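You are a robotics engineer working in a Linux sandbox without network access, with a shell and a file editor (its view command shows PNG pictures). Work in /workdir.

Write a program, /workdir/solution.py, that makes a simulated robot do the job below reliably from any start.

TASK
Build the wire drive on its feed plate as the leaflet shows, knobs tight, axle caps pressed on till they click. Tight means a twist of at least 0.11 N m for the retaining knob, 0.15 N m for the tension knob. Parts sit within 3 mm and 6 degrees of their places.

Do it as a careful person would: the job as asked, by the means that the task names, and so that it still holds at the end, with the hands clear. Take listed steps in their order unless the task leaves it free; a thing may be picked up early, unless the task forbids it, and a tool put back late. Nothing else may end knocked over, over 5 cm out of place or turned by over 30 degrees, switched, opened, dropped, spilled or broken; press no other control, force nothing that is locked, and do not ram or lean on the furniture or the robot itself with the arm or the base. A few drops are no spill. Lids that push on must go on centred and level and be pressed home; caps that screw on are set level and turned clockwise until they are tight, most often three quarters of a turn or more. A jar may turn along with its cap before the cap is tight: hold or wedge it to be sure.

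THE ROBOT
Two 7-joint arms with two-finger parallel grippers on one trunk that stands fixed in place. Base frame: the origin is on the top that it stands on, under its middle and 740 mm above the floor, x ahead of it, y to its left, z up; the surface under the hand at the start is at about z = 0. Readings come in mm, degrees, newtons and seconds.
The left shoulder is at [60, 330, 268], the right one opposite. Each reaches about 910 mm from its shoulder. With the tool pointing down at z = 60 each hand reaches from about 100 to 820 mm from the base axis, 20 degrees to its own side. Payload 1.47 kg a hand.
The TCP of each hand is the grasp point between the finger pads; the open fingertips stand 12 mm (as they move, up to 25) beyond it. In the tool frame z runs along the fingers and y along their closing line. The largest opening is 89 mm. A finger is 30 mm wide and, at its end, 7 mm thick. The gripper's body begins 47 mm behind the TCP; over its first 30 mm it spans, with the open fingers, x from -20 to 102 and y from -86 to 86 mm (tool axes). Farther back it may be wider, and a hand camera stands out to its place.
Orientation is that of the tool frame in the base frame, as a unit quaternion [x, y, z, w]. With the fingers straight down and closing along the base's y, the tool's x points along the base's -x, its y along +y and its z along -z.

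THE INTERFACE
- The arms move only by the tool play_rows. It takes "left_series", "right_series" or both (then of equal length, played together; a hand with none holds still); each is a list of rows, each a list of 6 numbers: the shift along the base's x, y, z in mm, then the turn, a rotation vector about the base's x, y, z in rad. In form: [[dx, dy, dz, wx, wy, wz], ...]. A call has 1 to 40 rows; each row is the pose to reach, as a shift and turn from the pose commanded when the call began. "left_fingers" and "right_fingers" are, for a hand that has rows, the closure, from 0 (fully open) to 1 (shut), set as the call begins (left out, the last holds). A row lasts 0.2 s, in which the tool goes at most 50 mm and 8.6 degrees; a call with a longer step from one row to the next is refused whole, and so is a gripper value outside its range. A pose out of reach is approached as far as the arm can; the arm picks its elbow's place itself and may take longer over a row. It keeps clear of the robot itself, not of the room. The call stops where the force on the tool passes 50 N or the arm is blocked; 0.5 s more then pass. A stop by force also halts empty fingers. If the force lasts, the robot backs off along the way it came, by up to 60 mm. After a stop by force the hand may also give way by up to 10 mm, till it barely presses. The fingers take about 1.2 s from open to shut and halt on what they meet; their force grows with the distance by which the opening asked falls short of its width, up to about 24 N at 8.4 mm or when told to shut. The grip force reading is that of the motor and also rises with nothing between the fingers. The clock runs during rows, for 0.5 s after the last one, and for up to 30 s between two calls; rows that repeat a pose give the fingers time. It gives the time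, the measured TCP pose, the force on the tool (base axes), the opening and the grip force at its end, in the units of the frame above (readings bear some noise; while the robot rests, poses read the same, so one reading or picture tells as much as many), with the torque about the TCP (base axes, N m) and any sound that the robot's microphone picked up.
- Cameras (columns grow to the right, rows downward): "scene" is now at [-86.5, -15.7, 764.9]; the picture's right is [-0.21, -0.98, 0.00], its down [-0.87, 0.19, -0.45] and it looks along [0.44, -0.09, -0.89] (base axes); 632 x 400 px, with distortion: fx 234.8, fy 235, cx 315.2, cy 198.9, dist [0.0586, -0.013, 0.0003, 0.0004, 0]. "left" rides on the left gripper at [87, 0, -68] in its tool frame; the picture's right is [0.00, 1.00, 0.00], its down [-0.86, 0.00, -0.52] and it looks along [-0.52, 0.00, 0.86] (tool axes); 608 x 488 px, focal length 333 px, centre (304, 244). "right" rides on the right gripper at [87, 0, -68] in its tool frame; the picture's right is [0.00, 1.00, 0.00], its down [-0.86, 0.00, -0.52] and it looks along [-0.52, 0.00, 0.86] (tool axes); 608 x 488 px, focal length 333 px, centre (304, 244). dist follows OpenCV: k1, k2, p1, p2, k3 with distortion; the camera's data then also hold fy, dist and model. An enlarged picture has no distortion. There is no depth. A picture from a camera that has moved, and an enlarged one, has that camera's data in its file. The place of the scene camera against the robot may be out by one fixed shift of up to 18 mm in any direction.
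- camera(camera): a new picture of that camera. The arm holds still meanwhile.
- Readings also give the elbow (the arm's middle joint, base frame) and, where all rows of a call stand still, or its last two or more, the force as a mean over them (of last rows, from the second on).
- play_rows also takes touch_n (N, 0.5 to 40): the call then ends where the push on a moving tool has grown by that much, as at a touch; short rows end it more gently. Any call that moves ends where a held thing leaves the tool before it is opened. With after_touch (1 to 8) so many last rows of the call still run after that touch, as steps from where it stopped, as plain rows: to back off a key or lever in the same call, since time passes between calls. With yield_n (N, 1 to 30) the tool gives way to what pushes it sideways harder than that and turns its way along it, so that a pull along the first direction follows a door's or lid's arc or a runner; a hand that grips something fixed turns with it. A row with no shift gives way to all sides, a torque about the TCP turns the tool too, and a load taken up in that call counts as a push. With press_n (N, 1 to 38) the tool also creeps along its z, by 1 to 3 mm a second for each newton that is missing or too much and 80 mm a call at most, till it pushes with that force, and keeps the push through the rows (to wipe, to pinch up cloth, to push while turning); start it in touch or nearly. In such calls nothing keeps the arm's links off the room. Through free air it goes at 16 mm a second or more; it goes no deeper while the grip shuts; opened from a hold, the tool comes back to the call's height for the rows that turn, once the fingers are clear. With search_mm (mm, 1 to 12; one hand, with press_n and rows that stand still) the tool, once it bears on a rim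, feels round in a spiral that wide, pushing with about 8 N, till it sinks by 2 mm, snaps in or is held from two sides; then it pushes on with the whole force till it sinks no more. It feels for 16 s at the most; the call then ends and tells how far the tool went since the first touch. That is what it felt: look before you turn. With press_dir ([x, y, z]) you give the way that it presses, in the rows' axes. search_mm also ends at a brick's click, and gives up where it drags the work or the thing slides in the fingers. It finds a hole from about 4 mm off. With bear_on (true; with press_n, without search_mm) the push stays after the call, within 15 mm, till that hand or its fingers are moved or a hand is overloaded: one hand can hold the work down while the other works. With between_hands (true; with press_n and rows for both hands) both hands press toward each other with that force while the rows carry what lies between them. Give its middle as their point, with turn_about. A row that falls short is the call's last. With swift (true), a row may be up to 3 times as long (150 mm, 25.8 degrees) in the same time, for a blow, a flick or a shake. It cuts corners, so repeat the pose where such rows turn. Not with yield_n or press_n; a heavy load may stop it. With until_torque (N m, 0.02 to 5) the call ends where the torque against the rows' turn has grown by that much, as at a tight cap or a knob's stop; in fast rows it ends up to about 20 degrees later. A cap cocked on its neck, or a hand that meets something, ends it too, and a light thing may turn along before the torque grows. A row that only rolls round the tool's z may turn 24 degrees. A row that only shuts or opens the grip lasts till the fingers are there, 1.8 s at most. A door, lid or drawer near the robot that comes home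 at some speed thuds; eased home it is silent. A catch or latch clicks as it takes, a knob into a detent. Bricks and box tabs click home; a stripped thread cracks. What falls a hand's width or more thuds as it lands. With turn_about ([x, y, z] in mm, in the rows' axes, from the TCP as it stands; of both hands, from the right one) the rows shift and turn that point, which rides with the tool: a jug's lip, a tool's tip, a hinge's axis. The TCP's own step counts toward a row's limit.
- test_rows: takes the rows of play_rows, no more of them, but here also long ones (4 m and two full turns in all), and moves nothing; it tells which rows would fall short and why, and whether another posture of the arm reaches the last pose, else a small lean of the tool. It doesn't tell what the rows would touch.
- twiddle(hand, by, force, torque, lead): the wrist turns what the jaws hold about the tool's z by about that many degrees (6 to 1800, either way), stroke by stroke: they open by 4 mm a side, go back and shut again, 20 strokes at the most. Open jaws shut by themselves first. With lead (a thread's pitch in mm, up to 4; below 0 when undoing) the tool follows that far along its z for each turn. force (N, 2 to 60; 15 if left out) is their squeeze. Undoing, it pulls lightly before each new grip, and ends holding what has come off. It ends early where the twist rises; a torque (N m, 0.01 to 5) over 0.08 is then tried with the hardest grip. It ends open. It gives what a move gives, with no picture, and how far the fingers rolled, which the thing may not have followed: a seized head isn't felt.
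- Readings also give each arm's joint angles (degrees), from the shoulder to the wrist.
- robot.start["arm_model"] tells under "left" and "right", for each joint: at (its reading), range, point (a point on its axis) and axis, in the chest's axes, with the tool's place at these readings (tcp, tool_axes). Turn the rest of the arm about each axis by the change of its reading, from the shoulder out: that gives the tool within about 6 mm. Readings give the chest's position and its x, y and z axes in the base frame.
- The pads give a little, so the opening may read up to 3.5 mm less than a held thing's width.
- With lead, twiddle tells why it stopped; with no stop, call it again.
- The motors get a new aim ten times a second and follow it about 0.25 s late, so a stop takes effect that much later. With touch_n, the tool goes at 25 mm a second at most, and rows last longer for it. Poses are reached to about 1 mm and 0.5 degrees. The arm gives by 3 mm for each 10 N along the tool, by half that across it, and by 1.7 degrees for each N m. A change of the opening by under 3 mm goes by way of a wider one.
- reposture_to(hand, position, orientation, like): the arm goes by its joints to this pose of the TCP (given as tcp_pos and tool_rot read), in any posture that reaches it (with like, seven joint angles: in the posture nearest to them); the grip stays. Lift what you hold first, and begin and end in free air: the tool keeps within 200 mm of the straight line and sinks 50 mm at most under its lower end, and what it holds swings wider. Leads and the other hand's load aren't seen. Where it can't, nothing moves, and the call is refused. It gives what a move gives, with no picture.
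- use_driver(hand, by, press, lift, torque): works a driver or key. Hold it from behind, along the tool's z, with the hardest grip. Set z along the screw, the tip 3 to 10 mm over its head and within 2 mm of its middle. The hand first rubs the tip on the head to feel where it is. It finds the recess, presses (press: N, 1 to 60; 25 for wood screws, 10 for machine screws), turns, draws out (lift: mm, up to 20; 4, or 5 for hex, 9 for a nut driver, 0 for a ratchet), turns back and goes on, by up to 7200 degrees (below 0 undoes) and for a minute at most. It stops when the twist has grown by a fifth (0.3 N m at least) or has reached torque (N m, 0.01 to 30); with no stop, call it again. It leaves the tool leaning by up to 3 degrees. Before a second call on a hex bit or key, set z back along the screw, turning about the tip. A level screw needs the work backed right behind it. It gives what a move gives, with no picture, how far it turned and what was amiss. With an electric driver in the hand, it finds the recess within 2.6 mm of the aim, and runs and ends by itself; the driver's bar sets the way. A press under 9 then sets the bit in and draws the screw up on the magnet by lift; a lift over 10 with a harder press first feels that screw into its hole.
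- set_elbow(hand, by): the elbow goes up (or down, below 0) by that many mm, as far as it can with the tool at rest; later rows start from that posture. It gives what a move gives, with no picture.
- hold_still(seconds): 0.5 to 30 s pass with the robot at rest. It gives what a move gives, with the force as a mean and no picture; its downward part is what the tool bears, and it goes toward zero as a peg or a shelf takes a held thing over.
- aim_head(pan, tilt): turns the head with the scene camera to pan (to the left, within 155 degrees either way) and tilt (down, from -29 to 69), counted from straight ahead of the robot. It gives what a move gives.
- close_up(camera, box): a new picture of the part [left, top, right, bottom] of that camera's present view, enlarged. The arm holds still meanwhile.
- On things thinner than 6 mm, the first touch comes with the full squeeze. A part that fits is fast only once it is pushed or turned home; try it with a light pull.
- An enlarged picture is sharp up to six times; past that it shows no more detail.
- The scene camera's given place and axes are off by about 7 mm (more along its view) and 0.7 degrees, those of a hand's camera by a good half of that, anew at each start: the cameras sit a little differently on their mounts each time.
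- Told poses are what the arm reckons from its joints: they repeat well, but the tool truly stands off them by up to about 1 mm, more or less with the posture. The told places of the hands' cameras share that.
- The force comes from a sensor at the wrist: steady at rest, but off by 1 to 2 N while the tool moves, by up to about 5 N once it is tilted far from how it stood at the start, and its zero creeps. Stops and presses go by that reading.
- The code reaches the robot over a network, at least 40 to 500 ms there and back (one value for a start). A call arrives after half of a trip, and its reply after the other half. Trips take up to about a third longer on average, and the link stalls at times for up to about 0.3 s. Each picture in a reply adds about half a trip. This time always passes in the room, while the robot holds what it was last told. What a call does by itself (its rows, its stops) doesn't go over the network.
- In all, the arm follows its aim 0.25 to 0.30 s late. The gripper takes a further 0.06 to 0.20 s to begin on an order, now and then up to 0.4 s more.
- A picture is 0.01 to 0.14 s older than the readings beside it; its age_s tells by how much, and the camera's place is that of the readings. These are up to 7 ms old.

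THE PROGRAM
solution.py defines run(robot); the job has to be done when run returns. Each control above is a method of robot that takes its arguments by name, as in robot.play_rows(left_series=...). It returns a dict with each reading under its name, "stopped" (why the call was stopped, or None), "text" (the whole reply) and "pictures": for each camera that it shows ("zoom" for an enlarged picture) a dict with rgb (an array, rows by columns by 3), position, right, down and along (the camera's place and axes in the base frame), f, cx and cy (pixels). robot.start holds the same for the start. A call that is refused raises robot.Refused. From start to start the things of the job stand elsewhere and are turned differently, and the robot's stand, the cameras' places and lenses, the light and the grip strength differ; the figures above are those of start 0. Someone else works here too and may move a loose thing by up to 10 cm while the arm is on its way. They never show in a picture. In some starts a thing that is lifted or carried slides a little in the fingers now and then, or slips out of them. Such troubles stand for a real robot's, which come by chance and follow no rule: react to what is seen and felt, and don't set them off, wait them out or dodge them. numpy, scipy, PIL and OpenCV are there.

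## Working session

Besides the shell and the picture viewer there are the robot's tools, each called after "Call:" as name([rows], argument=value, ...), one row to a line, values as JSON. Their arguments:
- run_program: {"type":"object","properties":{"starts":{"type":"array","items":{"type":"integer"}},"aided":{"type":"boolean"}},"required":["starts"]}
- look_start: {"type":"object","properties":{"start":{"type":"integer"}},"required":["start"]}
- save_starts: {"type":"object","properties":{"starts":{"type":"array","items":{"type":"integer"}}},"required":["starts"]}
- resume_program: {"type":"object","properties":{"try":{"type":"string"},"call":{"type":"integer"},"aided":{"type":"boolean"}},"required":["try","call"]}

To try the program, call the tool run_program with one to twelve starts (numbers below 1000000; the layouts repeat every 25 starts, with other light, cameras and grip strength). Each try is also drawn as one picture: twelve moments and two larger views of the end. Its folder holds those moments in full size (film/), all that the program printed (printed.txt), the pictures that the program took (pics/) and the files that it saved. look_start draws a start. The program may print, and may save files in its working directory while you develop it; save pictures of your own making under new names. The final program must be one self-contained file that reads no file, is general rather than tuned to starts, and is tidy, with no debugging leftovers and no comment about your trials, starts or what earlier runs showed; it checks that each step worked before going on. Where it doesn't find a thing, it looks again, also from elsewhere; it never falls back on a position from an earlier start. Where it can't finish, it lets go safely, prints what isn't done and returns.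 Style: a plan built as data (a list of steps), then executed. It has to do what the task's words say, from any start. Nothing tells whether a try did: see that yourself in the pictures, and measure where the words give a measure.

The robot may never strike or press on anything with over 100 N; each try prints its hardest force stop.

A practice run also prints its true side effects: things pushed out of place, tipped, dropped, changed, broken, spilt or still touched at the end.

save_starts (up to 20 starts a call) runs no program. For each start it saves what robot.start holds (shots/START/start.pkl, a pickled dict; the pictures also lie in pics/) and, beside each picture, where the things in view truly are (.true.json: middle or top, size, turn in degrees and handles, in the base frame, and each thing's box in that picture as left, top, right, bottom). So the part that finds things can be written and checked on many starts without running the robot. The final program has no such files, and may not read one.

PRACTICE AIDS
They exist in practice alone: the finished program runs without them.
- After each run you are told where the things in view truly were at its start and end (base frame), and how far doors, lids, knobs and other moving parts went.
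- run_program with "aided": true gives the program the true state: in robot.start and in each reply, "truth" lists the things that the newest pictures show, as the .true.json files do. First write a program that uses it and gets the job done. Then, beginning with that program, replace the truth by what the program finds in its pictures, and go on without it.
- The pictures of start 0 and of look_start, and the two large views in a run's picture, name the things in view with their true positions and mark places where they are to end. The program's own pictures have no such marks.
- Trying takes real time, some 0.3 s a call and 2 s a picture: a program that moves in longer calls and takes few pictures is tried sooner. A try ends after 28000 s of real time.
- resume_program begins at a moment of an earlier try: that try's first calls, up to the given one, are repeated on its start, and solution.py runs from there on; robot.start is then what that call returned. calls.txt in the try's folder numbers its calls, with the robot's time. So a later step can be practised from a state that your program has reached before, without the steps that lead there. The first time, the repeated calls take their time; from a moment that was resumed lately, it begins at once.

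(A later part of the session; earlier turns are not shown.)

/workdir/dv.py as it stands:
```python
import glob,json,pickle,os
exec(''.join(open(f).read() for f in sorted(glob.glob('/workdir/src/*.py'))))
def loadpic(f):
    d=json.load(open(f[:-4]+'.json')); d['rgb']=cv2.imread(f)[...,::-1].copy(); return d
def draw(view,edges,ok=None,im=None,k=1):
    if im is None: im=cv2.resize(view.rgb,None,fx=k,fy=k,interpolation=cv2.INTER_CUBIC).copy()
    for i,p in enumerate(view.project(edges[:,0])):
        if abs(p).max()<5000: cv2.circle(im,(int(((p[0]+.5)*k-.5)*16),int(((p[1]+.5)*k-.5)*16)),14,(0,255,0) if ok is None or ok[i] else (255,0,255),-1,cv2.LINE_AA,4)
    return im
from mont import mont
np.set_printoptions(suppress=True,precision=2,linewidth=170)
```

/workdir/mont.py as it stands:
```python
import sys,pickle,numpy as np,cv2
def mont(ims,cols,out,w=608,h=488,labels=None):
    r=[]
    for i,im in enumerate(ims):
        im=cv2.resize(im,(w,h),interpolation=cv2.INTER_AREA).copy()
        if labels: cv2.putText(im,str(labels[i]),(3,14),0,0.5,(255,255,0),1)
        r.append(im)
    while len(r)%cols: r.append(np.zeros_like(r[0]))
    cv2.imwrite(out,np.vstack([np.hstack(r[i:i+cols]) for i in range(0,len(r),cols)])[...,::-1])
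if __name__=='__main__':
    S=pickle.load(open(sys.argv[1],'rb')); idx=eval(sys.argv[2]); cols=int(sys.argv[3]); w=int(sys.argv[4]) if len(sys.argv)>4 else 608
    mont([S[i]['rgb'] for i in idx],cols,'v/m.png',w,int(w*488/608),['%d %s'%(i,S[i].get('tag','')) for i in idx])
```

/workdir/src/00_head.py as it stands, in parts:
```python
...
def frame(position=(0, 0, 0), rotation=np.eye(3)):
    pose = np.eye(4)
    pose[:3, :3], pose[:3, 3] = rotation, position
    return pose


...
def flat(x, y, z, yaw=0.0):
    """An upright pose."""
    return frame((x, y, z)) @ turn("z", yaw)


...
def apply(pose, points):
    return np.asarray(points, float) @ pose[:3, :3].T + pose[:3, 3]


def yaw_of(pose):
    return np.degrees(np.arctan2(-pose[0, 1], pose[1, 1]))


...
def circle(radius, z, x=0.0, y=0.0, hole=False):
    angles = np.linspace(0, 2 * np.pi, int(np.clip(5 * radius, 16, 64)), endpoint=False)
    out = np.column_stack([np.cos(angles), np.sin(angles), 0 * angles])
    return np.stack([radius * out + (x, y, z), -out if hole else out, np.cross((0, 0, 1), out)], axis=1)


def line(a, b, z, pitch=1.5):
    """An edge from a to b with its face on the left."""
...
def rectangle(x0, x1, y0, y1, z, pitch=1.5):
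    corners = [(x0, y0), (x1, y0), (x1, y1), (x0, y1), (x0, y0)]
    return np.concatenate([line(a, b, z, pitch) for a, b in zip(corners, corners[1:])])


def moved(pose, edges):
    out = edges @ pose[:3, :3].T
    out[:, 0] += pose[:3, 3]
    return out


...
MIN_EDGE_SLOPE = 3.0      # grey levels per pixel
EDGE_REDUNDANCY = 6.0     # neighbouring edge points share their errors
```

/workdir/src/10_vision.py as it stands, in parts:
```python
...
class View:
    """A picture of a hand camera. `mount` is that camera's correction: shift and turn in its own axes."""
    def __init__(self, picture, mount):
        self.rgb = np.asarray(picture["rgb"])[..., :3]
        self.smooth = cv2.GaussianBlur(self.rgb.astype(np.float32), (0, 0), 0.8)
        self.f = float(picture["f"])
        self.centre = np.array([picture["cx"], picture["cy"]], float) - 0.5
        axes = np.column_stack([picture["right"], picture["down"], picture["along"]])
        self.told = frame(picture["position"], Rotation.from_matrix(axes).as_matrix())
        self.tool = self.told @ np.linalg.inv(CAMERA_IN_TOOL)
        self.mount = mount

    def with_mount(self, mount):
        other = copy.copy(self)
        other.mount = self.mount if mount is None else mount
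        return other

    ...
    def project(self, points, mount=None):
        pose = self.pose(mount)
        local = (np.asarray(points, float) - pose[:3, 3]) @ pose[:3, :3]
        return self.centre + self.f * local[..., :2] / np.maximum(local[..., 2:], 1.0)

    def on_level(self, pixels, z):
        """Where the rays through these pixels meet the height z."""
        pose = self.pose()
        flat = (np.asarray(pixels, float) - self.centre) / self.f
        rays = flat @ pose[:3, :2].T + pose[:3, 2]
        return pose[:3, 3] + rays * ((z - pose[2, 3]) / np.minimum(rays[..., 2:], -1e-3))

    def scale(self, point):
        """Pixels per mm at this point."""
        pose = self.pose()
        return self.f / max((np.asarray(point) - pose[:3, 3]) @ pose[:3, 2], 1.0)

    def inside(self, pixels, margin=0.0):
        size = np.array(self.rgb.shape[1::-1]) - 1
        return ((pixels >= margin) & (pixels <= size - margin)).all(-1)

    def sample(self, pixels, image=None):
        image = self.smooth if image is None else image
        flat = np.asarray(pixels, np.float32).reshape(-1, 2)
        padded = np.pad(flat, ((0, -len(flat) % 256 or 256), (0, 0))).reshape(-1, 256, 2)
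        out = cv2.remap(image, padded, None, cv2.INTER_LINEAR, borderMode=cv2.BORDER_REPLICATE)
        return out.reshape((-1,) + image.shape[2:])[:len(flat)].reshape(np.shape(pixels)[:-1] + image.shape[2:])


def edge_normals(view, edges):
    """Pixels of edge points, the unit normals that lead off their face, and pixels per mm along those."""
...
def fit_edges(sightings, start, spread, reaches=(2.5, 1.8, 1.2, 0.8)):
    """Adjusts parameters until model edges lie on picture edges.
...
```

View /workdir/v/m.png

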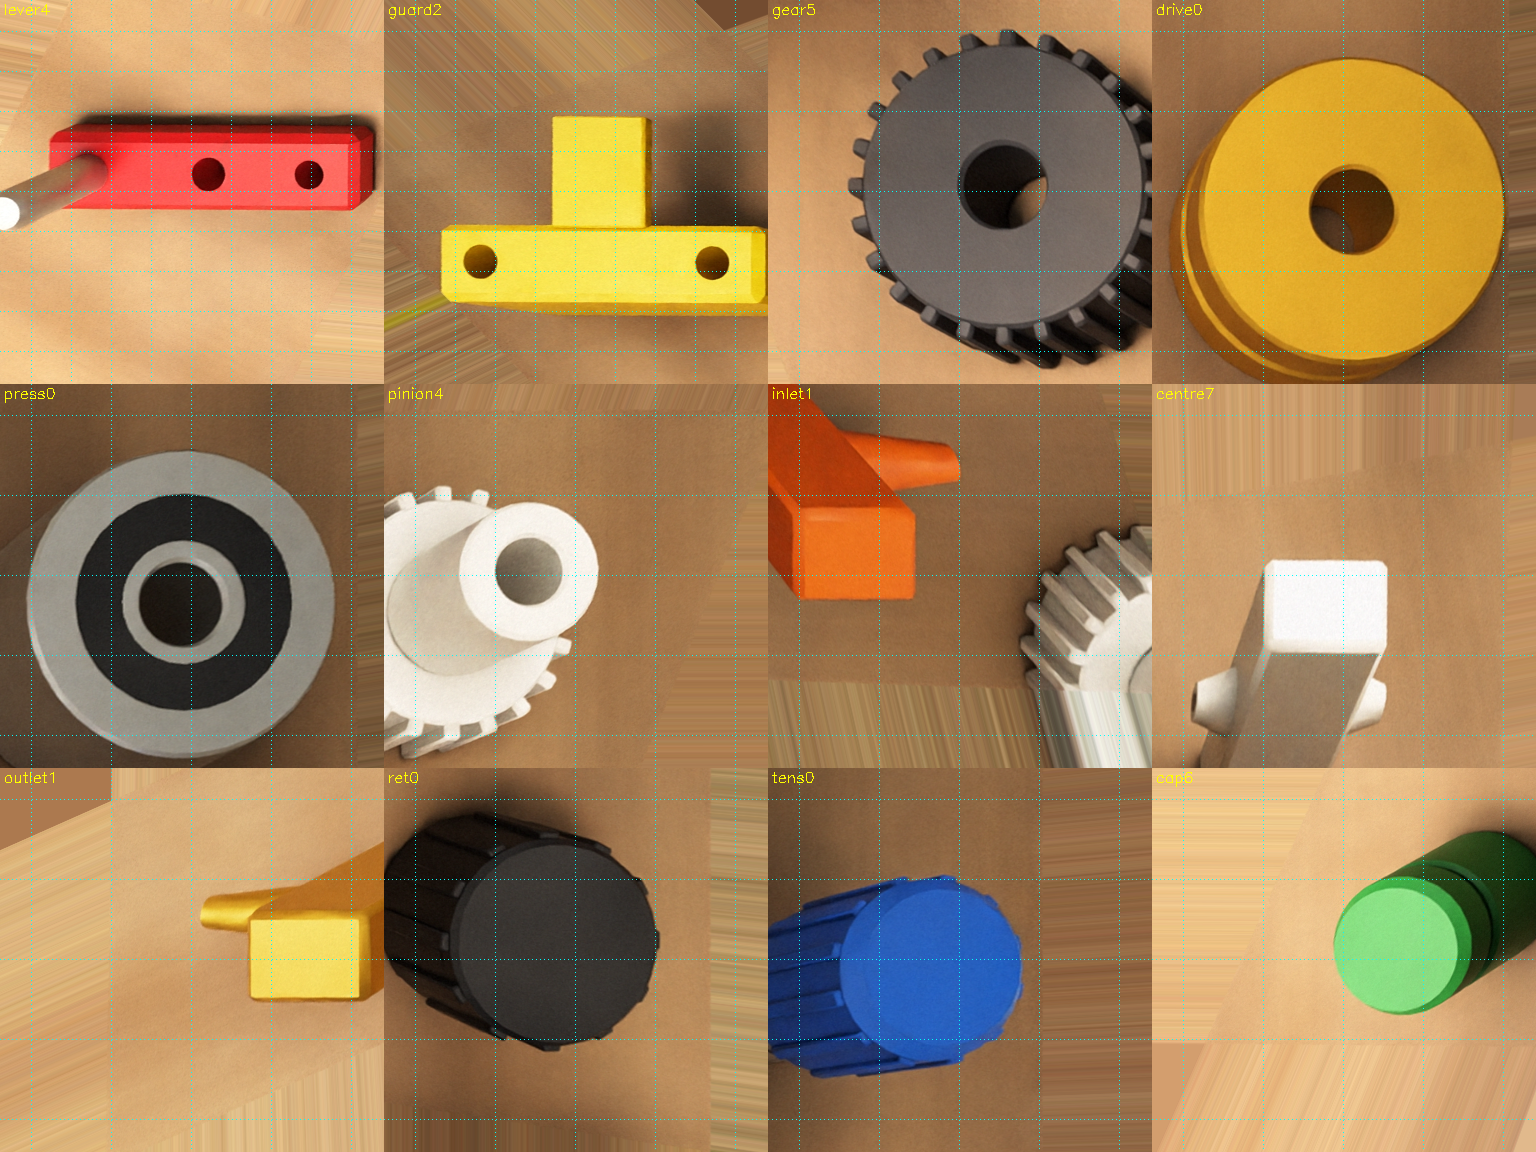

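```bash
cd /workdir && cat >> src/10_vision.py <<'EOF'


def direction_field(rgb):
    """The direction of the colour change at each pixel, as a complex number of doubled angle and length below 1."""
    image = cv2.GaussianBlur(rgb.astype(np.float32), (0, 0), 0.7)
    dx, dy = (cv2.Sobel(image, cv2.CV_32F, *d, scale=0.125) for d in ((1, 0), (0, 1)))
    xx, yy, xy = (dx * dx).sum(2), (dy * dy).sum(2), (dx * dy).sum(2)
    return ((xx - yy + 2j * xy) / (xx + yy + 60.0)).astype(np.complex64)


def search_edges(view, edges, poses, radius, resolution=1.3):
    """Slides the edges, in each of the poses, over the picture by up to `radius` mm. Gives the best pose and its score."""
    middle = edges[:, 0].mean(0)
    anchor = apply(poses[0], middle)
    shrink = min(1.0, resolution / view.scale(anchor))
    field = view.directions(shrink)
    reach = int(np.ceil(radius * view.scale(anchor) * shrink))
    side = 2 * reach + 1
    best = (-1.0, poses[0])
    for pose in poses:
        pixels, normals, _ = edge_normals(view, moved(pose, edges))
        corners = np.round((pixels + 0.5) * shrink - 0.5).astype(int) - reach + FIELD_BORDER
        usable = view.inside(pixels) & (corners >= 0).all(1) & (corners + side <= field.shape[::-1]).all(1)
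        if not usable.any():
            continue
        windows = np.lib.stride_tricks.sliding_window_view(field, (side, side))[corners[usable, 1], corners[usable, 0]]
        wanted = ((normals[usable, 0] - 1j * normals[usable, 1]) ** 2).astype(np.complex64)
        scores = (wanted @ windows.reshape(len(wanted), -1)).real / max(usable.sum(), 0.6 * len(edges))
        if scores.max() > best[0]:
            row, column = divmod(scores.argmax(), side)
            here = apply(pose, middle)
            there = view.on_level(view.project(here) + (np.array([column, row]) - reach) / shrink, here[2])
            best = (float(scores.max()), frame(there - here) @ pose)
    return best[1], best[0]
EOF
python3 - <<'EOF'
s=open('/workdir/src/10_vision.py').read()
s=s.replace('''        self.mount = mount

''','''        self.mount = mount
        self.fields = {}

''',1)
s=s.replace('''    def sample(self''','''    def directions(self, shrink):
        if shrink not in self.fields:
            small = cv2.resize(self.rgb, None, fx=shrink, fy=shrink, interpolation=cv2.INTER_AREA)
            self.fields[shrink] = np.pad(direction_field(small), FIELD_BORDER)
        return self.fields[shrink]

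    def sample(self''')
s=s.replace("shrink = min(1.0, resolution / view.scale(anchor))","shrink = 1 / max(1.0, np.round(2 * view.scale(anchor) / resolution) / 2)")
open('/workdir/src/10_vision.py','w').write(s)
s=open('/workdir/src/00_head.py').read()
s=s.replace("EDGE_REDUNDANCY =","FIELD_BORDER = 64         # pixels of padding round a direction field\nEDGE_REDUNDANCY =")
open('/workdir/src/00_head.py','w').write(s)
EOF
cat > meas_all.py <<'EOF'
from dv import *
S=pickle.load(open('runs/007_start0/shots.pkl','rb'))[:43]
S6=pickle.load(open('runs/006_start0/shots.pkl','rb'))
m0=np.array([3.89,-1.41,-6.,0.29,-0.12,0.11])
def C(r0,r,z,x=0,y=0,hole=False):
    e=circle(r0,z,x,y,hole); e[:,0]+=e[:,1]*(r-r0)*(-1 if hole else 1); return e
def RC(b0,b,z,pitch=1.5):
    e=rectangle(*b0,0,pitch); e[:,0,0]=b[0]+(e[:,0,0]-b0[0])*(b[1]-b[0])/(b0[1]-b0[0]); e[:,0,1]=b[2]+(e[:,0,1]-b0[2])*(b[3]-b[2])/(b0[3]-b0[2]); e[:,0,2]=z; return e
def plate(g):
    W,D,su,sv,sh,sr,pv,ph,pr,vu,vv,vh,vr,tu,th,tr,gu,gv,gh,gr=g
    L=[RC((-110,110,-63,63),(-W,W,-D,D),0,4),C(3,pr,ph,0,pv)]
    for s in(-1,1): L+=[C(3,sr,sh,s*su,sv),C(3,vr,vh,s*vu,vv),C(3,tr,th,s*tu,vv),C(3,gr,gh,s*gu,gv)]
    return np.concatenate(L)
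cat=np.concatenate
guide=lambda g:RC((-7,7,-5,5),(-g[0],g[0],-g[1],g[1]),36,1)
M=dict(plate=(plate,np.array([106.61,61.02,31.15,-1.54,35.21,1.9,-19.36,19.08,2.69,61.24,38.66,15.25,2.71,86.5,21.16,1.87,29.17,-49.49,17.14,2.7])*1.028,(251,-58.8,50,-90.07),1),
lever=(lambda g:cat([RC((-36,42,-8.5,8.5),(g[0],g[1],-g[2],g[2]),g[3]),C(4,g[4],g[3],hole=True),C(4,g[5],g[3],g[6],hole=True),C(4,g[7],34,g[8])]),[-35.5,42,8.5,10,4.3,3.7,-26,3.7,31],(88.5,140,0,116),1),
guard=(lambda g:cat([RC((-40,40,-8,8),(-g[0],g[0],-g[1],g[1]),g[2]),C(4,g[3],g[2],g[4],hole=True),C(4,g[3],g[2],-g[4],hole=True),RC((-12,12,11,37),(-g[5],g[5],11,g[6]),g[7])]),[40,8,30,4.3,30,12,37.5,30],(200,263,0,-45),1),
gear=(lambda g:cat([C(17,g[0],10),C(5,g[1],10,hole=True)]),[17.5,5.8],(98,-37,0,0),0),
drive=(lambda g:cat([C(19,g[0],16),C(5,g[1],16,hole=True)]),[19,5.8],(269,145,0,0),0),
press=(lambda g:cat([C(19,g[0],16),C(14,g[1],16,hole=True),C(8,g[2],16),C(5,g[3],16,hole=True)]),[19,14,7.8,5.6],(359,179,0,0),0),
pinion=(lambda g:cat([C(9,g[0],25),C(5,g[1],25,hole=True)]),[8.7,4.3],(449,105,0,0),0),
inlet=(guide,[7,5],(412.3,39,0,92),1),centre=(guide,[7,5],(145,-180,0,169),1),outlet=(guide,[7,5],(260.2,-280.7,0,246),1),
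ret=(lambda g:C(12,g[0],16),[12],(367,-6,0,0),0),tens=(lambda g:C(11,g[0],40),[10.5],(373,102,0,0),0),cap=(lambda g:C(8,g[0],14),[7.8],(177,55,0,0),0))
x0=list(m0);sp=[6,6,6,.6,.6,.6];ix={}
for n,(f,g,p,pr) in M.items():
    ix[n]=len(x0); x0+=list(p)+list(g); sp+=([3,3,3 if n=='plate' else .01,2] if pr else [.3,.3,.01,.01])+[1.5]*len(g)
x0=np.array(x0,float)
def mk(n,j):
    f,g,_,_=M[n];i=ix[n]
    return lambda x:(moved(flat(*x[i:i+4]),f(x[i+4:i+4+len(g)])),x[:6]+x[j:j+6])
poses={}
SG=[]
k=-1
for s in S+S6:
    if s['tag'].startswith('full'):
        k+=1;j=len(x0);x0=np.r_[x0,np.zeros(6)];sp+=[.4,.4,.4,.05,.05,.05]
        if s['tag']!='full':SG.append((View(s,m0),mk('plate',j),'plate'))
    else:
        n=s['tag'][:-1] if s['tag'][-1].isdigit() else 'plate'
        SG.append((View(s,m0),mk(n,j),n))
x=x0.copy()
x,ok=fit_edges([s[:2] for s in SG],x,sp,(3,3,2.5,2,1.5,1.2,1,.8,.8))
print(x[:6])
for n,i in ix.items(): print(n,x[i:i+4],x[i+4:i+4+len(M[n][1])])
print(x[-6*(k+1):].reshape(-1,6))
print([(s[2],round(float(o.mean()),2)) for s,o in zip(SG,ok)])
pickle.dump(x,open('v/x.pkl','wb'))
seen=set();ims=[]
for (v,m,n),o in zip(SG,ok):
    if n not in seen and n!='plate': seen.add(n); ims.append(draw(v.with_mount(m(x)[1]),m(x)[0],o))
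mont(ims,4,'v/m.png',400,320)
EOF
time python3 meas_all.py
```

```text
[ 3.52 -0.94 -7.44  0.25 -0.04  0.04]
plate [250.88 -59.6   50.24 -89.99] [109.77  62.86  32.05  -1.57  36.19   1.95 -19.91  19.6    2.75  63.03  39.79  15.68   2.77  88.99  21.79   1.9   30.03 -50.91  17.65   2.79]
lever [ 87.69 140.6    0.   115.72] [-35.52  42.     7.99  10.23   4.24   3.67 -25.96   3.55  31.15]
guard [199.78 262.34  -0.   -45.22] [40.01  9.18 30.27  4.07 29.88 12.01 38.92 29.7 ]
gear [ 98.31 -37.11  -0.    -0.  ] [17.96  5.86]
drive [268.91 145.01   0.     0.  ] [19.36  5.83]
press [359.31 179.17  -0.    -0.  ] [19.47 13.92  5.3   7.96]
pinion [448.63 104.52  -0.    -0.  ] [8.95 4.36]
inlet [412.15  39.44   0.    92.06] [7.06 5.03]
centre [ 145.14 -178.6    -0.    168.58] [7.97 6.04]
outlet [ 259.63 -280.53   -0.    246.26] [7.02 5.05]
ret [366.56  -6.02  -0.     0.  ] [12.75]
tens [373.26 102.39   0.     0.  ] [10.14]
cap [176.43  55.42   0.     0.  ] [7.98]
[[-0.07 -0.04  0.35 -0.    0.01 -0.01]
 [ 0.04  0.01  0.11 -0.01 -0.01  0.  ]
 [-0.03 -0.08  0.05  0.01  0.01  0.02]
 [-0.04 -0.04 -0.2   0.01 -0.02  0.01]
 [ 0.13 -0.22  0.08  0.02 -0.    0.  ]
 [-0.03 -0.09  0.06  0.01  0.01  0.01]
 [-0.21  0.13  0.16 -0.03 -0.01 -0.  ]
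 [ 0.26  0.07  0.35 -0.    0.05 -0.02]
 [ 0.07  0.39 -0.03  0.    0.01 -0.01]
 [ 0.04 -0.11 -0.67  0.    0.01  0.  ]
 [-0.2   0.18  0.    0.   -0.02 -0.01]
 [-0.11 -0.13 -0.15  0.01 -0.03 -0.01]
 [ 0.14 -0.07 -0.11 -0.01  0.    0.01]]
[('plate', 0.67), ('drive', 0.94), ('press', 0.86), ('ret', 0.9), ('tens', 0.78), ('plate', 0.49), ('inlet', 0.81), ('outlet', 1.0), ('ret', 0.93), ('tens', 0.87), ('plate', 0.78), ('drive', 1.0), ('centre', 0.98), ('guard', 0.85), ('cap', 0.75), ('plate', 0.85), ('outlet', 1.0), ('ret', 1.0), ('cap', 0.05), ('plate', 0.26), ('lever', 0.56), ('drive', 1.0), ('press', 0.88), ('pinion', 0.97), ('inlet', 0.96), ('tens', 0.96), ('cap', 0.68), ('plate', 0.74), ('gear', 0.99), ('inlet', 0.88), ('ret', 1.0), ('cap', 0.38), ('plate', 0.48), ('drive', 0.9), ('press', 0.91), ('pinion', 0.84), ('inlet', 1.0), ('ret', 1.0), ('tens', 1.0), ('cap', 1.0), ('plate', 0.67), ('gear', 0.99), ('centre', 0.98), ('plate', 0.77), ('plate', 0.29), ('plate', 0.34), ('plate', 0.91), ('plate', 0.28), ('plate', 0.31), ('plate', 0.73), ('plate', 0.29), ('plate', 0.31), ('plate', 0.8), ('plate', 0.3), ('plate', 0.3), ('plate', 0.92), ('plate', 0.25), ('plate', 0.29)]
real	0m42.384s
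user	0m43.921s
sys	0m0.412s
```

View /workdir/v/m.png

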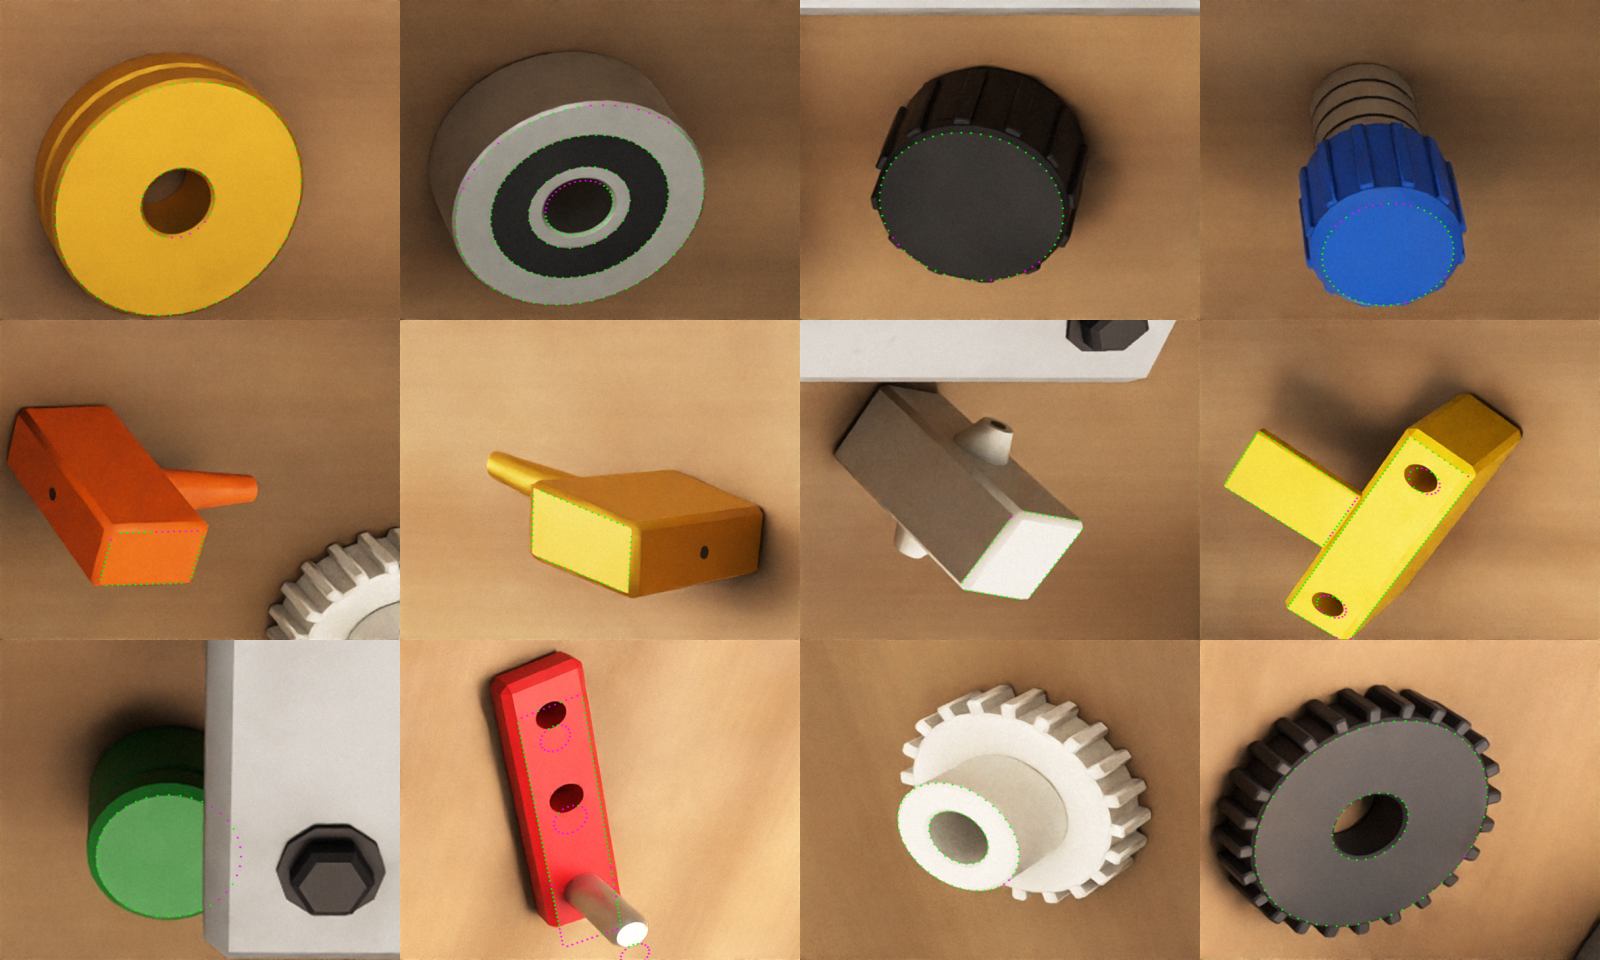

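```bash
cd /workdir
sed -i 's/(88.5,140,0,116)/(92,133,0,116)/; s/\[-35.5,42,8.5,10,4.3,3.7,-26,3.7,31\]/[-35.5,41,8,10,4.3,3.7,-26,3.2,31]/; s/\[40,8,30,4.3,30,12,37.5,30\],(200,263,0,-45)/[40,8,30,4.3,30,12,37.5,30],(200.3,263,0,-45)/' meas_all.py
cat > meas2.py <<'EOF'
src=open('meas_all.py').read()
exec(src[:src.index('x0=list(m0)')])
m=np.array([3.52,-.94,-7.44,.25,-.04,.04])
ims=[]
for n,ids in (('lever',[20,19,10,43]),('guard',[13,10,19,43])):
    S=pickle.load(open('runs/007_start0/shots.pkl','rb'))
    f,g,p,_=M[n]; vs=[View(S[i],m) for i in ids]
    q,sc=search_edges(vs[0],f(g),[flat(*p)],10); print(sc)
    x0=np.r_[q[:3,3],yaw_of(q),g]
    x,ok=fit_edges([(v,lambda x:(moved(flat(*x[:4]),f(x[4:])),None)) for v in vs],x0,[3,3,.01,2]+[1.5]*len(g),(2,1.5,1.2,1,.8,.8))
    print(n,x,[o.mean().round(2) for o in ok]); ims.append(draw(vs[0],moved(flat(*x[:4]),f(x[4:])),ok[0]))
P=flat(250.88,-59.6,50.2,-90)
def rect(v,z,u0,v0,R,step=10):
    g=np.linspace(-R,R,480); X,Y=np.meshgrid(g+u0,-g+v0)
    im=v.sample(v.project(apply(P,np.stack([X,Y,0*X+z],-1))),v.rgb).copy()
    for t in range(-200,201,step):
        if abs(t-u0)<R: im[::4,int((t-u0+R)/2/R*479)]=(0,0,255)
        if abs(t-v0)<R: im[int((v0-t+R)/2/R*479),::4]=(0,0,255)
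    return im
ims+=[rect(View(S6[6],m),0,-70,20,24),rect(View(S6[7],m),0,0,20,24),rect(View(S6[18],m),9,-70,20,24),rect(View(S6[19],m),9,0,20,24),rect(View(S6[5],m),0,-90,-40,34),rect(View(S6[5],m),-30,0,100,54),rect(View(S6[19],m),27,32,0,14,5)]
mont(ims,3,'v/m.png',480,480)
EOF
python3 meas2.py
```

```text
0.7858732490129369
lever [ 90.38 134.41  -0.   115.62 -35.81  41.39   8.86   9.94   3.98   3.26 -26.15   3.74  31.15] [np.float64(0.59), np.float64(0.85), np.float64(0.77), np.float64(0.74)]
0.7354756059317753
guard [201.04 262.33   0.   -45.23  39.87   8.    31.4    4.3   29.85  11.98  37.71  30.86] [np.float64(0.91), np.float64(0.54), np.float64(0.7), np.float64(0.71)]
```

View /workdir/v/m.png

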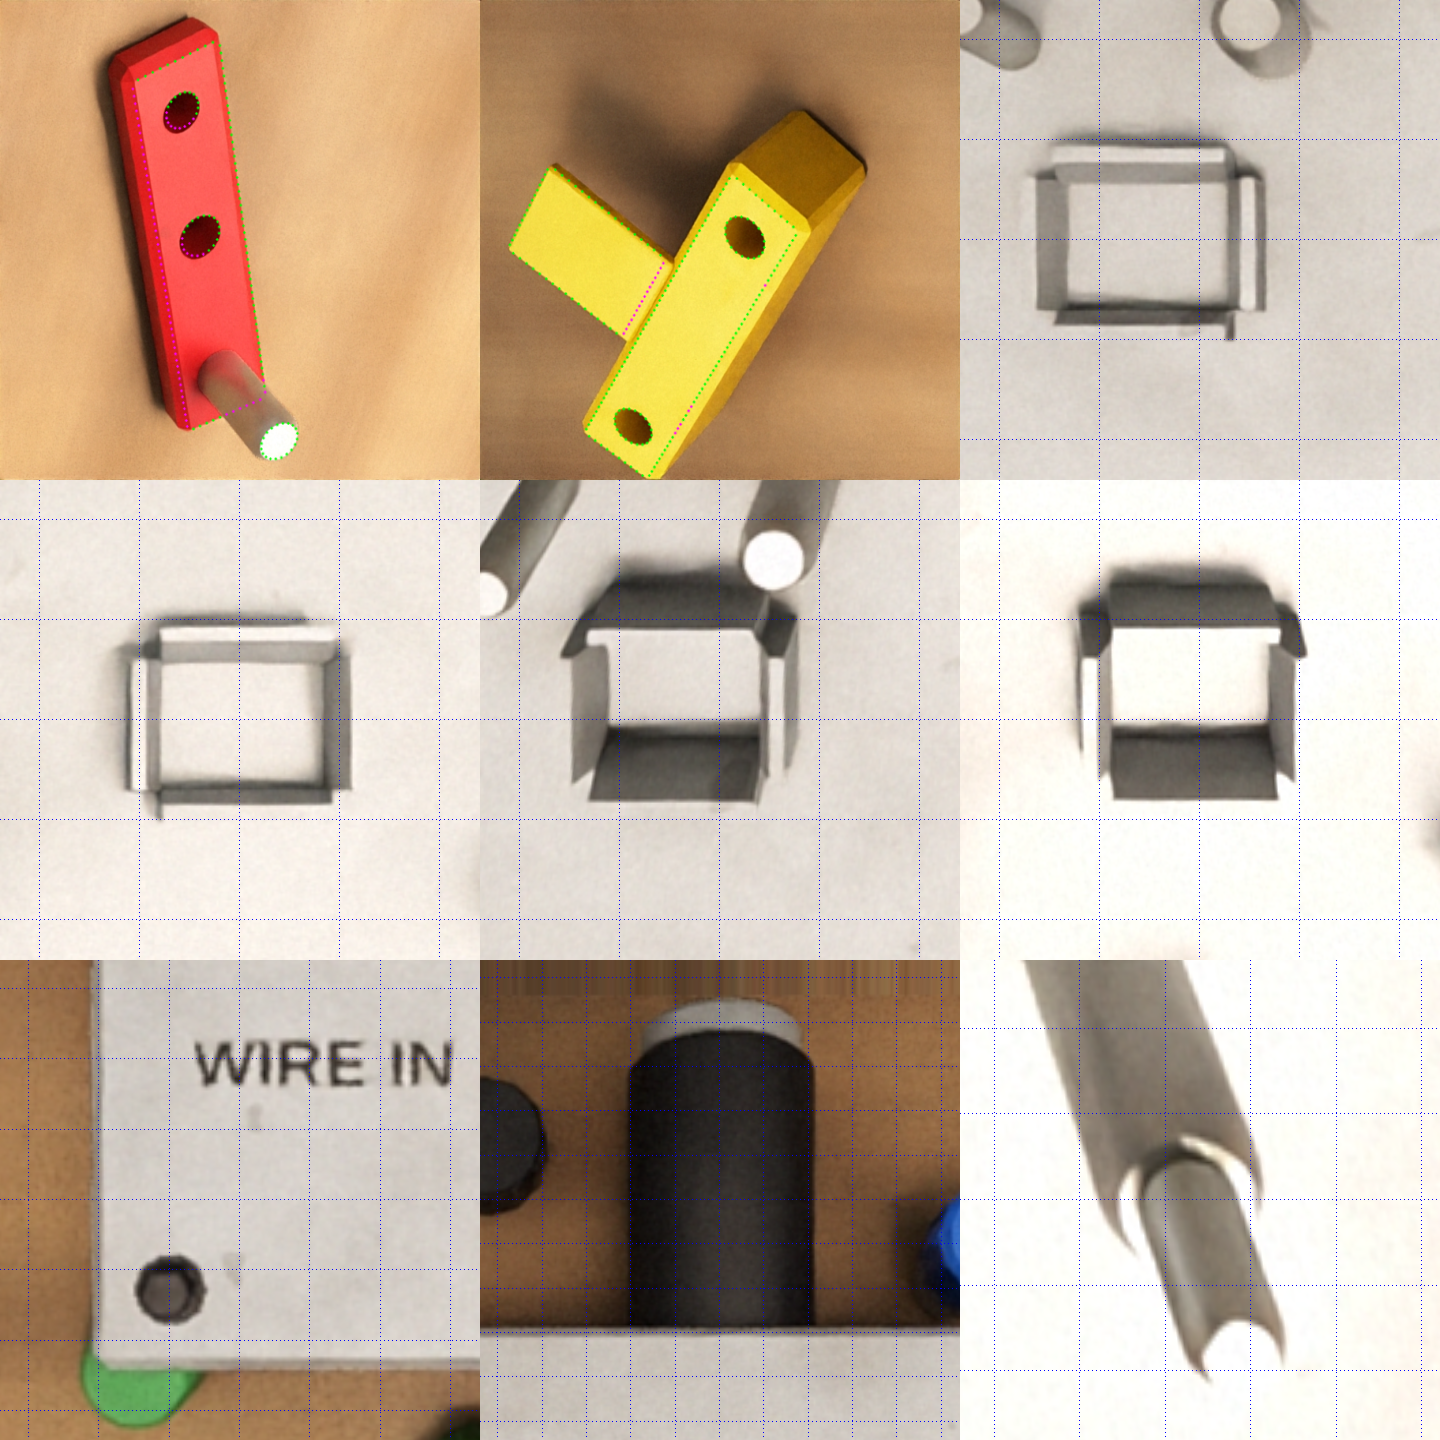

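```bash
cd /workdir
cat > src/05_solids.py <<'EOF'
# ---------------------------------------------------------------- solids

@dataclass
class Solid:
    """A box whose upright edges may be rounded, as far as a cylinder."""
    pose: np.ndarray
    half: np.ndarray
    radius: float = 0.0

    def at(self, pose):
        return Solid(pose @ self.pose, self.half, self.radius)

    def distance(self, points):
        local = np.abs((points - self.pose[:3, 3]) @ self.pose[:3, :3]) - self.half
        x, y, z = local[..., 0] + self.radius, local[..., 1] + self.radius, local[..., 2]
        side = np.hypot(np.maximum(x, 0), np.maximum(y, 0)) + np.minimum(np.maximum(x, y), 0) - self.radius
        return np.hypot(np.maximum(side, 0), np.maximum(z, 0)) + np.minimum(np.maximum(side, z), 0)

    def skin(self, pitch):
        """Points on the surface."""
        axes = [np.linspace(-1, 1, int(np.ceil(2 * h / pitch)) + 1) for h in self.half]
        unit = np.stack(np.meshgrid(*axes), -1).reshape(-1, 3)
        unit = unit[np.abs(unit).max(1) == 1]
        if self.radius:
            flat_part = unit[:, :2]
            flat_part *= (np.abs(flat_part).max(1) / np.maximum(np.linalg.norm(flat_part, axis=1), 1e-9))[:, None]
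        return apply(self.pose, unit * self.half)


def box(x0, x1, y0, y1, z0, z1):
    low, high = np.array([x0, y0, z0], float), np.array([x1, y1, z1], float)
    return Solid(frame((low + high) / 2), np.abs(high - low) / 2)


def post(radius, z0, z1, x=0.0, y=0.0):
    return Solid(frame((x, y, (z0 + z1) / 2)), np.array([radius, radius, abs(z1 - z0) / 2]), radius)


def placed(solids, pose):
    return [solid.at(pose) for solid in solids]


def distance(solids, points, limit=40.0):
    """How far each point is from the nearest solid, up to the limit."""
    points = np.asarray(points, float)
    out = np.full(points.shape[:-1], limit)
    low, high = points.reshape(-1, 3).min(0) - limit, points.reshape(-1, 3).max(0) + limit
    for solid in solids:
        extent, middle = np.abs(solid.pose[:3, :3]) @ solid.half, solid.pose[:3, 3]
        if (middle + extent > low).all() and (middle - extent < high).all():
            out = np.minimum(out, solid.distance(points))
    return out


def hidden(solids, points, eye):
    """Which points have a solid between them and the eye."""
    start, towards = np.asarray(points, float), eye - np.asarray(points, float)
    blocked = np.zeros(len(start), bool)
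    first = 2.0 / np.linalg.norm(towards, axis=1)
    for solid in solids:
        origin, ray = (start - solid.pose[:3, 3]) @ solid.pose[:3, :3], towards @ solid.pose[:3, :3] + 1e-9
        bounds = np.sort([(-solid.half - origin) / ray, (solid.half - origin) / ray], axis=0)
        enter, leave = np.maximum(bounds[0].max(1), first), np.minimum(bounds[1].min(1), 0.95)
        if solid.radius:
            nearest = np.clip(-(origin * ray)[:, :2].sum(1) / (ray[:, :2] ** 2).sum(1), enter, leave)
            enter[np.linalg.norm((origin + nearest[:, None] * ray)[:, :2], axis=1) > solid.radius] = np.inf
        blocked |= enter < leave
    return blocked


# ---------------------------------------------------------------- the gripper, in its tool frame

FULL_OPENING = 88.8


def fingertip(opening):
    """How far the fingertips stand beyond the TCP: they swing on links 55 mm long."""
    return np.sqrt(55.0 ** 2 - (opening / 2 - 8.94) ** 2) - 29.7


def fingers(opening, margin=0.0):
    tip, sections = fingertip(opening), []
    for side in (-1, 1):
        for low, high, thick, wide in ((0, 11, 7, 16), (11, 42, 14, 16), (42, 52, 22, 16), (52, 62, 37, 9), (62, 90, 58, 9)):
            outer = min(opening / 2 + thick, 86) + margin
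            sections.append(box(-wide - margin, wide + margin, side * (opening / 2 - margin), side * outer,
                                tip - high, tip - low + margin))
    return sections


HAND_BODY = [box(-28, 28, -60, 60, -150, -47), box(20, 103, -26, 26, -110, -47), post(46, -260, -150)]


EOF
cat > src/20_parts.py <<'EOF'


# ---------------------------------------------------------------- the kit
# A part's own frame lies in its underside, on the axis by which it is fitted, with z up.

@dataclass
class Kind:
    name: str
    count: int
    period: float          # the turn after which it looks the same; 0 for round parts
    edges: np.ndarray      # the borders of its top faces
    patch: np.ndarray      # points on its top face that show its colour
    solids: list

    @property
    def height(self):
        return max(solid.pose[2, 3] + solid.half[2] for solid in self.solids)


def ring(radius, z):
    return circle(radius, z)[::2, 0]


def grid(x0, x1, y0, y1, z):
    return np.array([(x, y, z) for x in np.linspace(x0, x1, 5) for y in np.linspace(y0, y1, 3)])


def guide(name, period, noses):
    return Kind(name, 1, period, rectangle(-7.1, 7.1, -5.1, 5.1, 36, 0.8), grid(-4, 4, -2, 2, 36),
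                [box(-8, 8, -6, 6, 0, 36), box(*noses, -3, 3, 15, 21)])


LEVER = Kind("pressure lever", 2, 360,
             np.concatenate([rectangle(-35.8, 41.2, -8.1, 8.1, 10), circle(4.3, 10, hole=True),
                             circle(3.5, 10, -26, hole=True), circle(3.7, 34, 31.1)]),
             grid(-18, -8, -4, 4, 10), [box(-37.8, 43.2, -10, 10, 0, 10), post(5, 10, 34, 31.1)])
INLET = guide("inlet guide", 360, (0, 24))
CENTRE = guide("centre guide", 180, (-13, 13))
OUTLET = guide("outlet guide", 360, (0, 24))
GEAR = Kind("carrier gear", 2, 0, np.concatenate([circle(18, 10), circle(5.8, 10, hole=True)]),
            ring(12, 10), [post(19.5, 0, 10)])
PINION = Kind("motor pinion", 1, 0, np.concatenate([circle(8.95, 25), circle(4.35, 25, hole=True)]),
              ring(6.7, 25), [post(16.5, 0, 10), post(9, 10, 25)])
DRIVE_ROLLER = Kind("drive roller", 2, 0, np.concatenate([circle(19.4, 16), circle(5.8, 16, hole=True)]),
                    ring(13, 16), [post(20, 0, 16)])
PRESSURE_ROLLER = Kind("pressure roller", 2, 0,
                       np.concatenate([circle(19.4, 16), circle(13.9, 16, hole=True), circle(8, 16)]),
                       ring(16.7, 16), [post(20, 0, 16)])
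CAP = Kind("axle cap", 2, 0, circle(8, 14), ring(4, 14), [post(9, 0, 14)])
RETAINING_KNOB = Kind("retaining knob", 2, 0, circle(12.7, 16), ring(7, 16), [post(13.5, 0, 16)])
TENSION_KNOB = Kind("tension knob", 2, 0, circle(10.1, 40), ring(5, 40), [post(8, 0, 22), post(12, 22, 40)])
GUARD = Kind("gear guard", 1, 360,
             np.concatenate([rectangle(-40, 40, -8, 8, 30), circle(4.3, 30, -30, hole=True),
                             circle(4.3, 30, 30, hole=True), line((12, 11), (12, 37.8), 29.5),
                             line((12, 37.8), (-12, 37.8), 29.5), line((-12, 37.8), (-12, 11), 29.5)]),
             grid(-18, 18, -4, 4, 30), [box(-42, 42, -10, 10, 0, 30), box(-12, 12, 10, 38, 27, 29.5)])
KINDS = [LEVER, INLET, CENTRE, OUTLET, GEAR, PINION, DRIVE_ROLLER, PRESSURE_ROLLER, CAP, RETAINING_KNOB,
         TENSION_KNOB, GUARD]

# The plate's frame lies in the middle of its top: x runs to TO TORCH, y to the motor.
PLATE_HEIGHT = 50.0
SHAFT, MOTOR_SHAFT, PIVOT, STUD, GUARD_PIN = (32, -1.6), (0, -20), (63.1, 39.8), (89.1, 39.8), (30, -51)
AXLE, WIRE_LINE, OUTER_SOCKET = (32, 39.8), 19.3, 75.0
PINS = [(side * x, y, height, radius, top)
        for (x, y), height, radius, top in ((SHAFT, 36.2, 3, 1.95), (PIVOT, 15.7, 4, 2.75), (STUD, 21.8, 3, 1.9),
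                                            (GUARD_PIN, 17.7, 4, 2.75))
        for side in (-1, 1)] + [(*MOTOR_SHAFT, 19.6, 4, 2.75)]
PLATE_OUTLINE = np.concatenate([rectangle(-109.9, 109.9, -62.9, 62.9, 0, 3),
                                circle(5, 0.4, -100, -53, hole=True), circle(5, 0.4, 100, -53, hole=True)])
PLATE_EDGES = np.concatenate([PLATE_OUTLINE] + [circle(top, height, x, y) for x, y, height, _, top in PINS])
PLATE_SOLIDS = ([box(-112, 112, -65, 65, -PLATE_HEIGHT, 0), box(-21, 21, 65, 143, -PLATE_HEIGHT, -7)]
                + [post(radius, 0, height, x, y) for x, y, height, radius, _ in PINS]
                + [post(5, 0, 25.5, side * SHAFT[0], SHAFT[1]) for side in (-1, 1)]
                + [box(x - 11, x + 11, WIRE_LINE - 9, WIRE_LINE + 9, 0, 10) for x in (-OUTER_SOCKET, 0, OUTER_SOCKET)])
EOF
cat > colstat.py <<'EOF'
from dv import *
NM={'grooved drive roller':'drive roller','smooth pressure roller':'pressure roller'}
K={k.name:k for k in KINDS}
def tpose(t):
    n=NM.get(t['name'],t['name']); x,y,_=t['centre']; a=t['yaw']
    off={'pressure lever':(180,-2.7,0),'inlet guide':(0,-8,0),'outlet guide':(180,-8,0),'gear guard':(0,0,-14)}.get(n,(0,0,0))
    return K[n],flat(x,y,0,a+off[0])@frame((off[1],off[2],0))
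def logc(c):
    l=np.log(np.asarray(c,np.float32)+8); return np.stack([l[...,0]-l[...,1],l[...,2]-l[...,1],l[...,1]],-1)
if __name__=='__main__':
  rows=[]
  for s in range(20):
    T={}
    for c in ['scene','left','right']:
        for t in json.load(open(f'shots/{s}/pics/000_{c}.true.json'))['things']: T[(t['name'],tuple(t['centre']))]=t
    fs=[f'shots/{s}/pics/000_{c}.png' for c in('left','right')]+[f for f in glob.glob(f'runs/009_start{s}/pics/*[t].png') if '000' not in f]
    for f in fs:
        v=View(loadpic(f),np.zeros(6)); L=logc(v.smooth)
        w=(L[...,0]>.12)&(L[...,0]<.55)&(L[...,1]<-.15)&(L[...,1]>-.8)&(L[...,2]>3.9)
        wood=np.median(L[w],0)
        if 'shots' in f: print(s,wood,L[w].std(0),end=' | ' if 'left' in f else '\n')
        for t in T.values():
            k,p=tpose(t); e=moved(p,k.edges)
            if not v.inside(v.project(e[:,0]),5).all() or hidden(placed(fingers(88.8,3),v.tool),e[:,0],v.pose()[:3,3]).any(): continue
            q,sc=search_edges(v,k.edges,[p],12)
            c=np.median(v.sample(v.project(apply(q,k.patch))),0)
            rows.append((k.name,s,sc,logc(c)-wood,c,wood))
  pickle.dump(rows,open('v/col.pkl','wb'))
  im=np.full((900,1500,3),255,np.uint8)
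  for n,s,sc,d,c,w in rows:
    if sc<.3: continue
    for P in ((int(520+d[0]*300),int(560-d[1]*300)),(int(1000+(d[1]+1.2)*160),int(400-d[2]*250))):
        cv2.putText(im,n[0] if n[:3] not in('car','pre','gea') else {'carrier gear':'G','pressure lever':'L','pressure roller':'P','gear guard':'Y'}[n],P,0,.4,tuple(int(.75*a) for a in c[::-1]),1)
  for t in np.arange(-1.5,1.6,.5):
    cv2.line(im,(int(520+t*300),0),(int(520+t*300),900),(200,200,200) if t else (0,0,0),1);cv2.line(im,(0,int(560-t*300)),(980,int(560-t*300)),(200,200,200) if t else (0,0,0),1);cv2.line(im,(1000,int(400-t*250)),(1500,int(400-t*250)),(200,200,200) if t else (0,0,0),1)
  cv2.imwrite('v/m.png',im)
  for k in KINDS:
    r=[x for x in rows if x[0]==k.name]; sc=np.array([x[2] for x in r]); d=np.array([x[3] for x in r if x[2]>.3])
    print(k.name,len(r),np.percentile(sc,[10,50,90]),*np.percentile(d,[3,50,97],axis=0).T)
EOF
time python3 colstat.py
```

```text
0 [ 0.32 -0.39  4.63] [0.04 0.05 0.18] | 0 [ 0.33 -0.4   4.91] [0.04 0.05 0.18]
1 [ 0.21 -0.31  4.6 ] [0.02 0.04 0.16] | 1 [ 0.21 -0.3   4.7 ] [0.02 0.04 0.15]
2 [ 0.29 -0.38  4.89] [0.03 0.04 0.17] | 2 [ 0.28 -0.38  4.84] [0.03 0.04 0.17]
3 [ 0.23 -0.38  4.66] [0.02 0.03 0.15] | 3 [ 0.3  -0.4   4.65] [0.03 0.05 0.14]
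4 [ 0.31 -0.34  4.56] [0.03 0.03 0.17] | 4 [ 0.31 -0.37  4.53] [0.03 0.04 0.19]
5 [ 0.27 -0.38  4.82] [0.03 0.04 0.16] | 5 [ 0.29 -0.38  4.74] [0.03 0.04 0.13]
6 [ 0.27 -0.38  4.58] [0.02 0.04 0.19] | 6 [ 0.24 -0.36  4.57] [0.02 0.04 0.17]
7 [ 0.32 -0.39  4.58] [0.03 0.04 0.18] | 7 [ 0.31 -0.39  4.47] [0.04 0.05 0.14]
8 [ 0.28 -0.38  4.84] [0.03 0.04 0.22] | 8 [ 0.3  -0.38  4.69] [0.03 0.04 0.17]
9 [ 0.27 -0.36  4.79] [0.03 0.04 0.16] | 9 [ 0.29 -0.37  4.86] [0.03 0.04 0.16]
10 [ 0.26 -0.32  4.58] [0.03 0.04 0.16] | 10 [ 0.26 -0.31  4.78] [0.03 0.03 0.17]
11 [ 0.31 -0.34  4.66] [0.03 0.04 0.17] | 11 [ 0.27 -0.3   4.62] [0.03 0.04 0.17]
12 [ 0.29 -0.39  4.73] [0.03 0.04 0.15] | 12 [ 0.3  -0.38  4.72] [0.03 0.05 0.15]
13 [ 0.24 -0.39  4.65] [0.02 0.04 0.17] | 13 [ 0.23 -0.36  4.69] [0.02 0.03 0.16]
14 [ 0.24 -0.34  4.79] [0.03 0.04 0.17] | 14 [ 0.24 -0.34  4.69] [0.03 0.04 0.13]
15 [ 0.26 -0.32  4.73] [0.03 0.04 0.17] | 15 [ 0.3  -0.32  4.9 ] [0.03 0.04 0.15]
16 [ 0.29 -0.36  4.72] [0.03 0.04 0.15] | 16 [ 0.27 -0.38  4.77] [0.03 0.04 0.13]
17 [ 0.33 -0.41  4.83] [0.04 0.05 0.19] | 17 [ 0.29 -0.39  4.97] [0.03 0.04 0.16]
18 [ 0.25 -0.4   4.69] [0.03 0.04 0.16] | 18 [ 0.26 -0.4   4.83] [0.03 0.04 0.16]
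19 [ 0.24 -0.34  4.85] [0.02 0.04 0.18] | 19 [ 0.26 -0.38  4.82] [0.03 0.03 0.16]
pressure lever 55 [0.63 0.72 0.84] [0.48 1.06 1.24] [0.29 0.32 0.34] [-1.08 -0.84 -0.11]
inlet guide 35 [0.73 0.8  0.86] [0.24 0.39 0.56] [-0.7  -0.58 -0.29] [-0.12  0.1   0.27]
centre guide 25 [0.81 0.86 0.89] [-0.29 -0.24 -0.2 ] [0.25 0.32 0.38] [0.59 0.74 0.86]
outlet guide 26 [0.74 0.82 0.87] [-0.18 -0.03  0.03] [-0.87 -0.79 -0.06] [0.22 0.47 0.69]
carrier gear 44 [0.58 0.67 0.78] [-0.25 -0.23 -0.19] [0.29 0.32 0.34] [-0.86 -0.65 -0.3 ]
motor pinion 29 [0.73 0.8  0.89] [-0.29 -0.25 -0.21] [0.27 0.32 0.37] [0.59 0.76 0.92]
drive roller 53 [0.89 0.95 0.97] [-0.3  -0.03  0.05] [-0.93 -0.85  0.21] [0.15 0.45 0.87]
pressure roller 51 [0.89 0.95 0.97] [-0.29 -0.23 -0.19] [0.25 0.29 0.36] [0.1  0.53 0.83]
axle cap 29 [0.76 0.83 0.9 ] [-1.11 -1.01 -0.83] [-0.43 -0.34 -0.21] [0.03 0.35 0.51]
retaining knob 37 [0.6  0.75 0.81] [-0.25 -0.23 -0.2 ] [0.27 0.31 0.33] [-1.11 -0.65 -0.22]
tension knob 21 [0.82 0.89 0.9 ] [-1.07 -0.86 -0.6 ] [0.73 0.94 1.06] [-0.16  0.    0.31]
gear guard 30 [0.75 0.82 0.89] [-0.28 -0.15 -0.1 ] [-1.68 -1.39 -0.6 ] [0.53 0.65 0.8 ]
real	0m4.060s
user	0m7.513s
sys	0m0.188s
```

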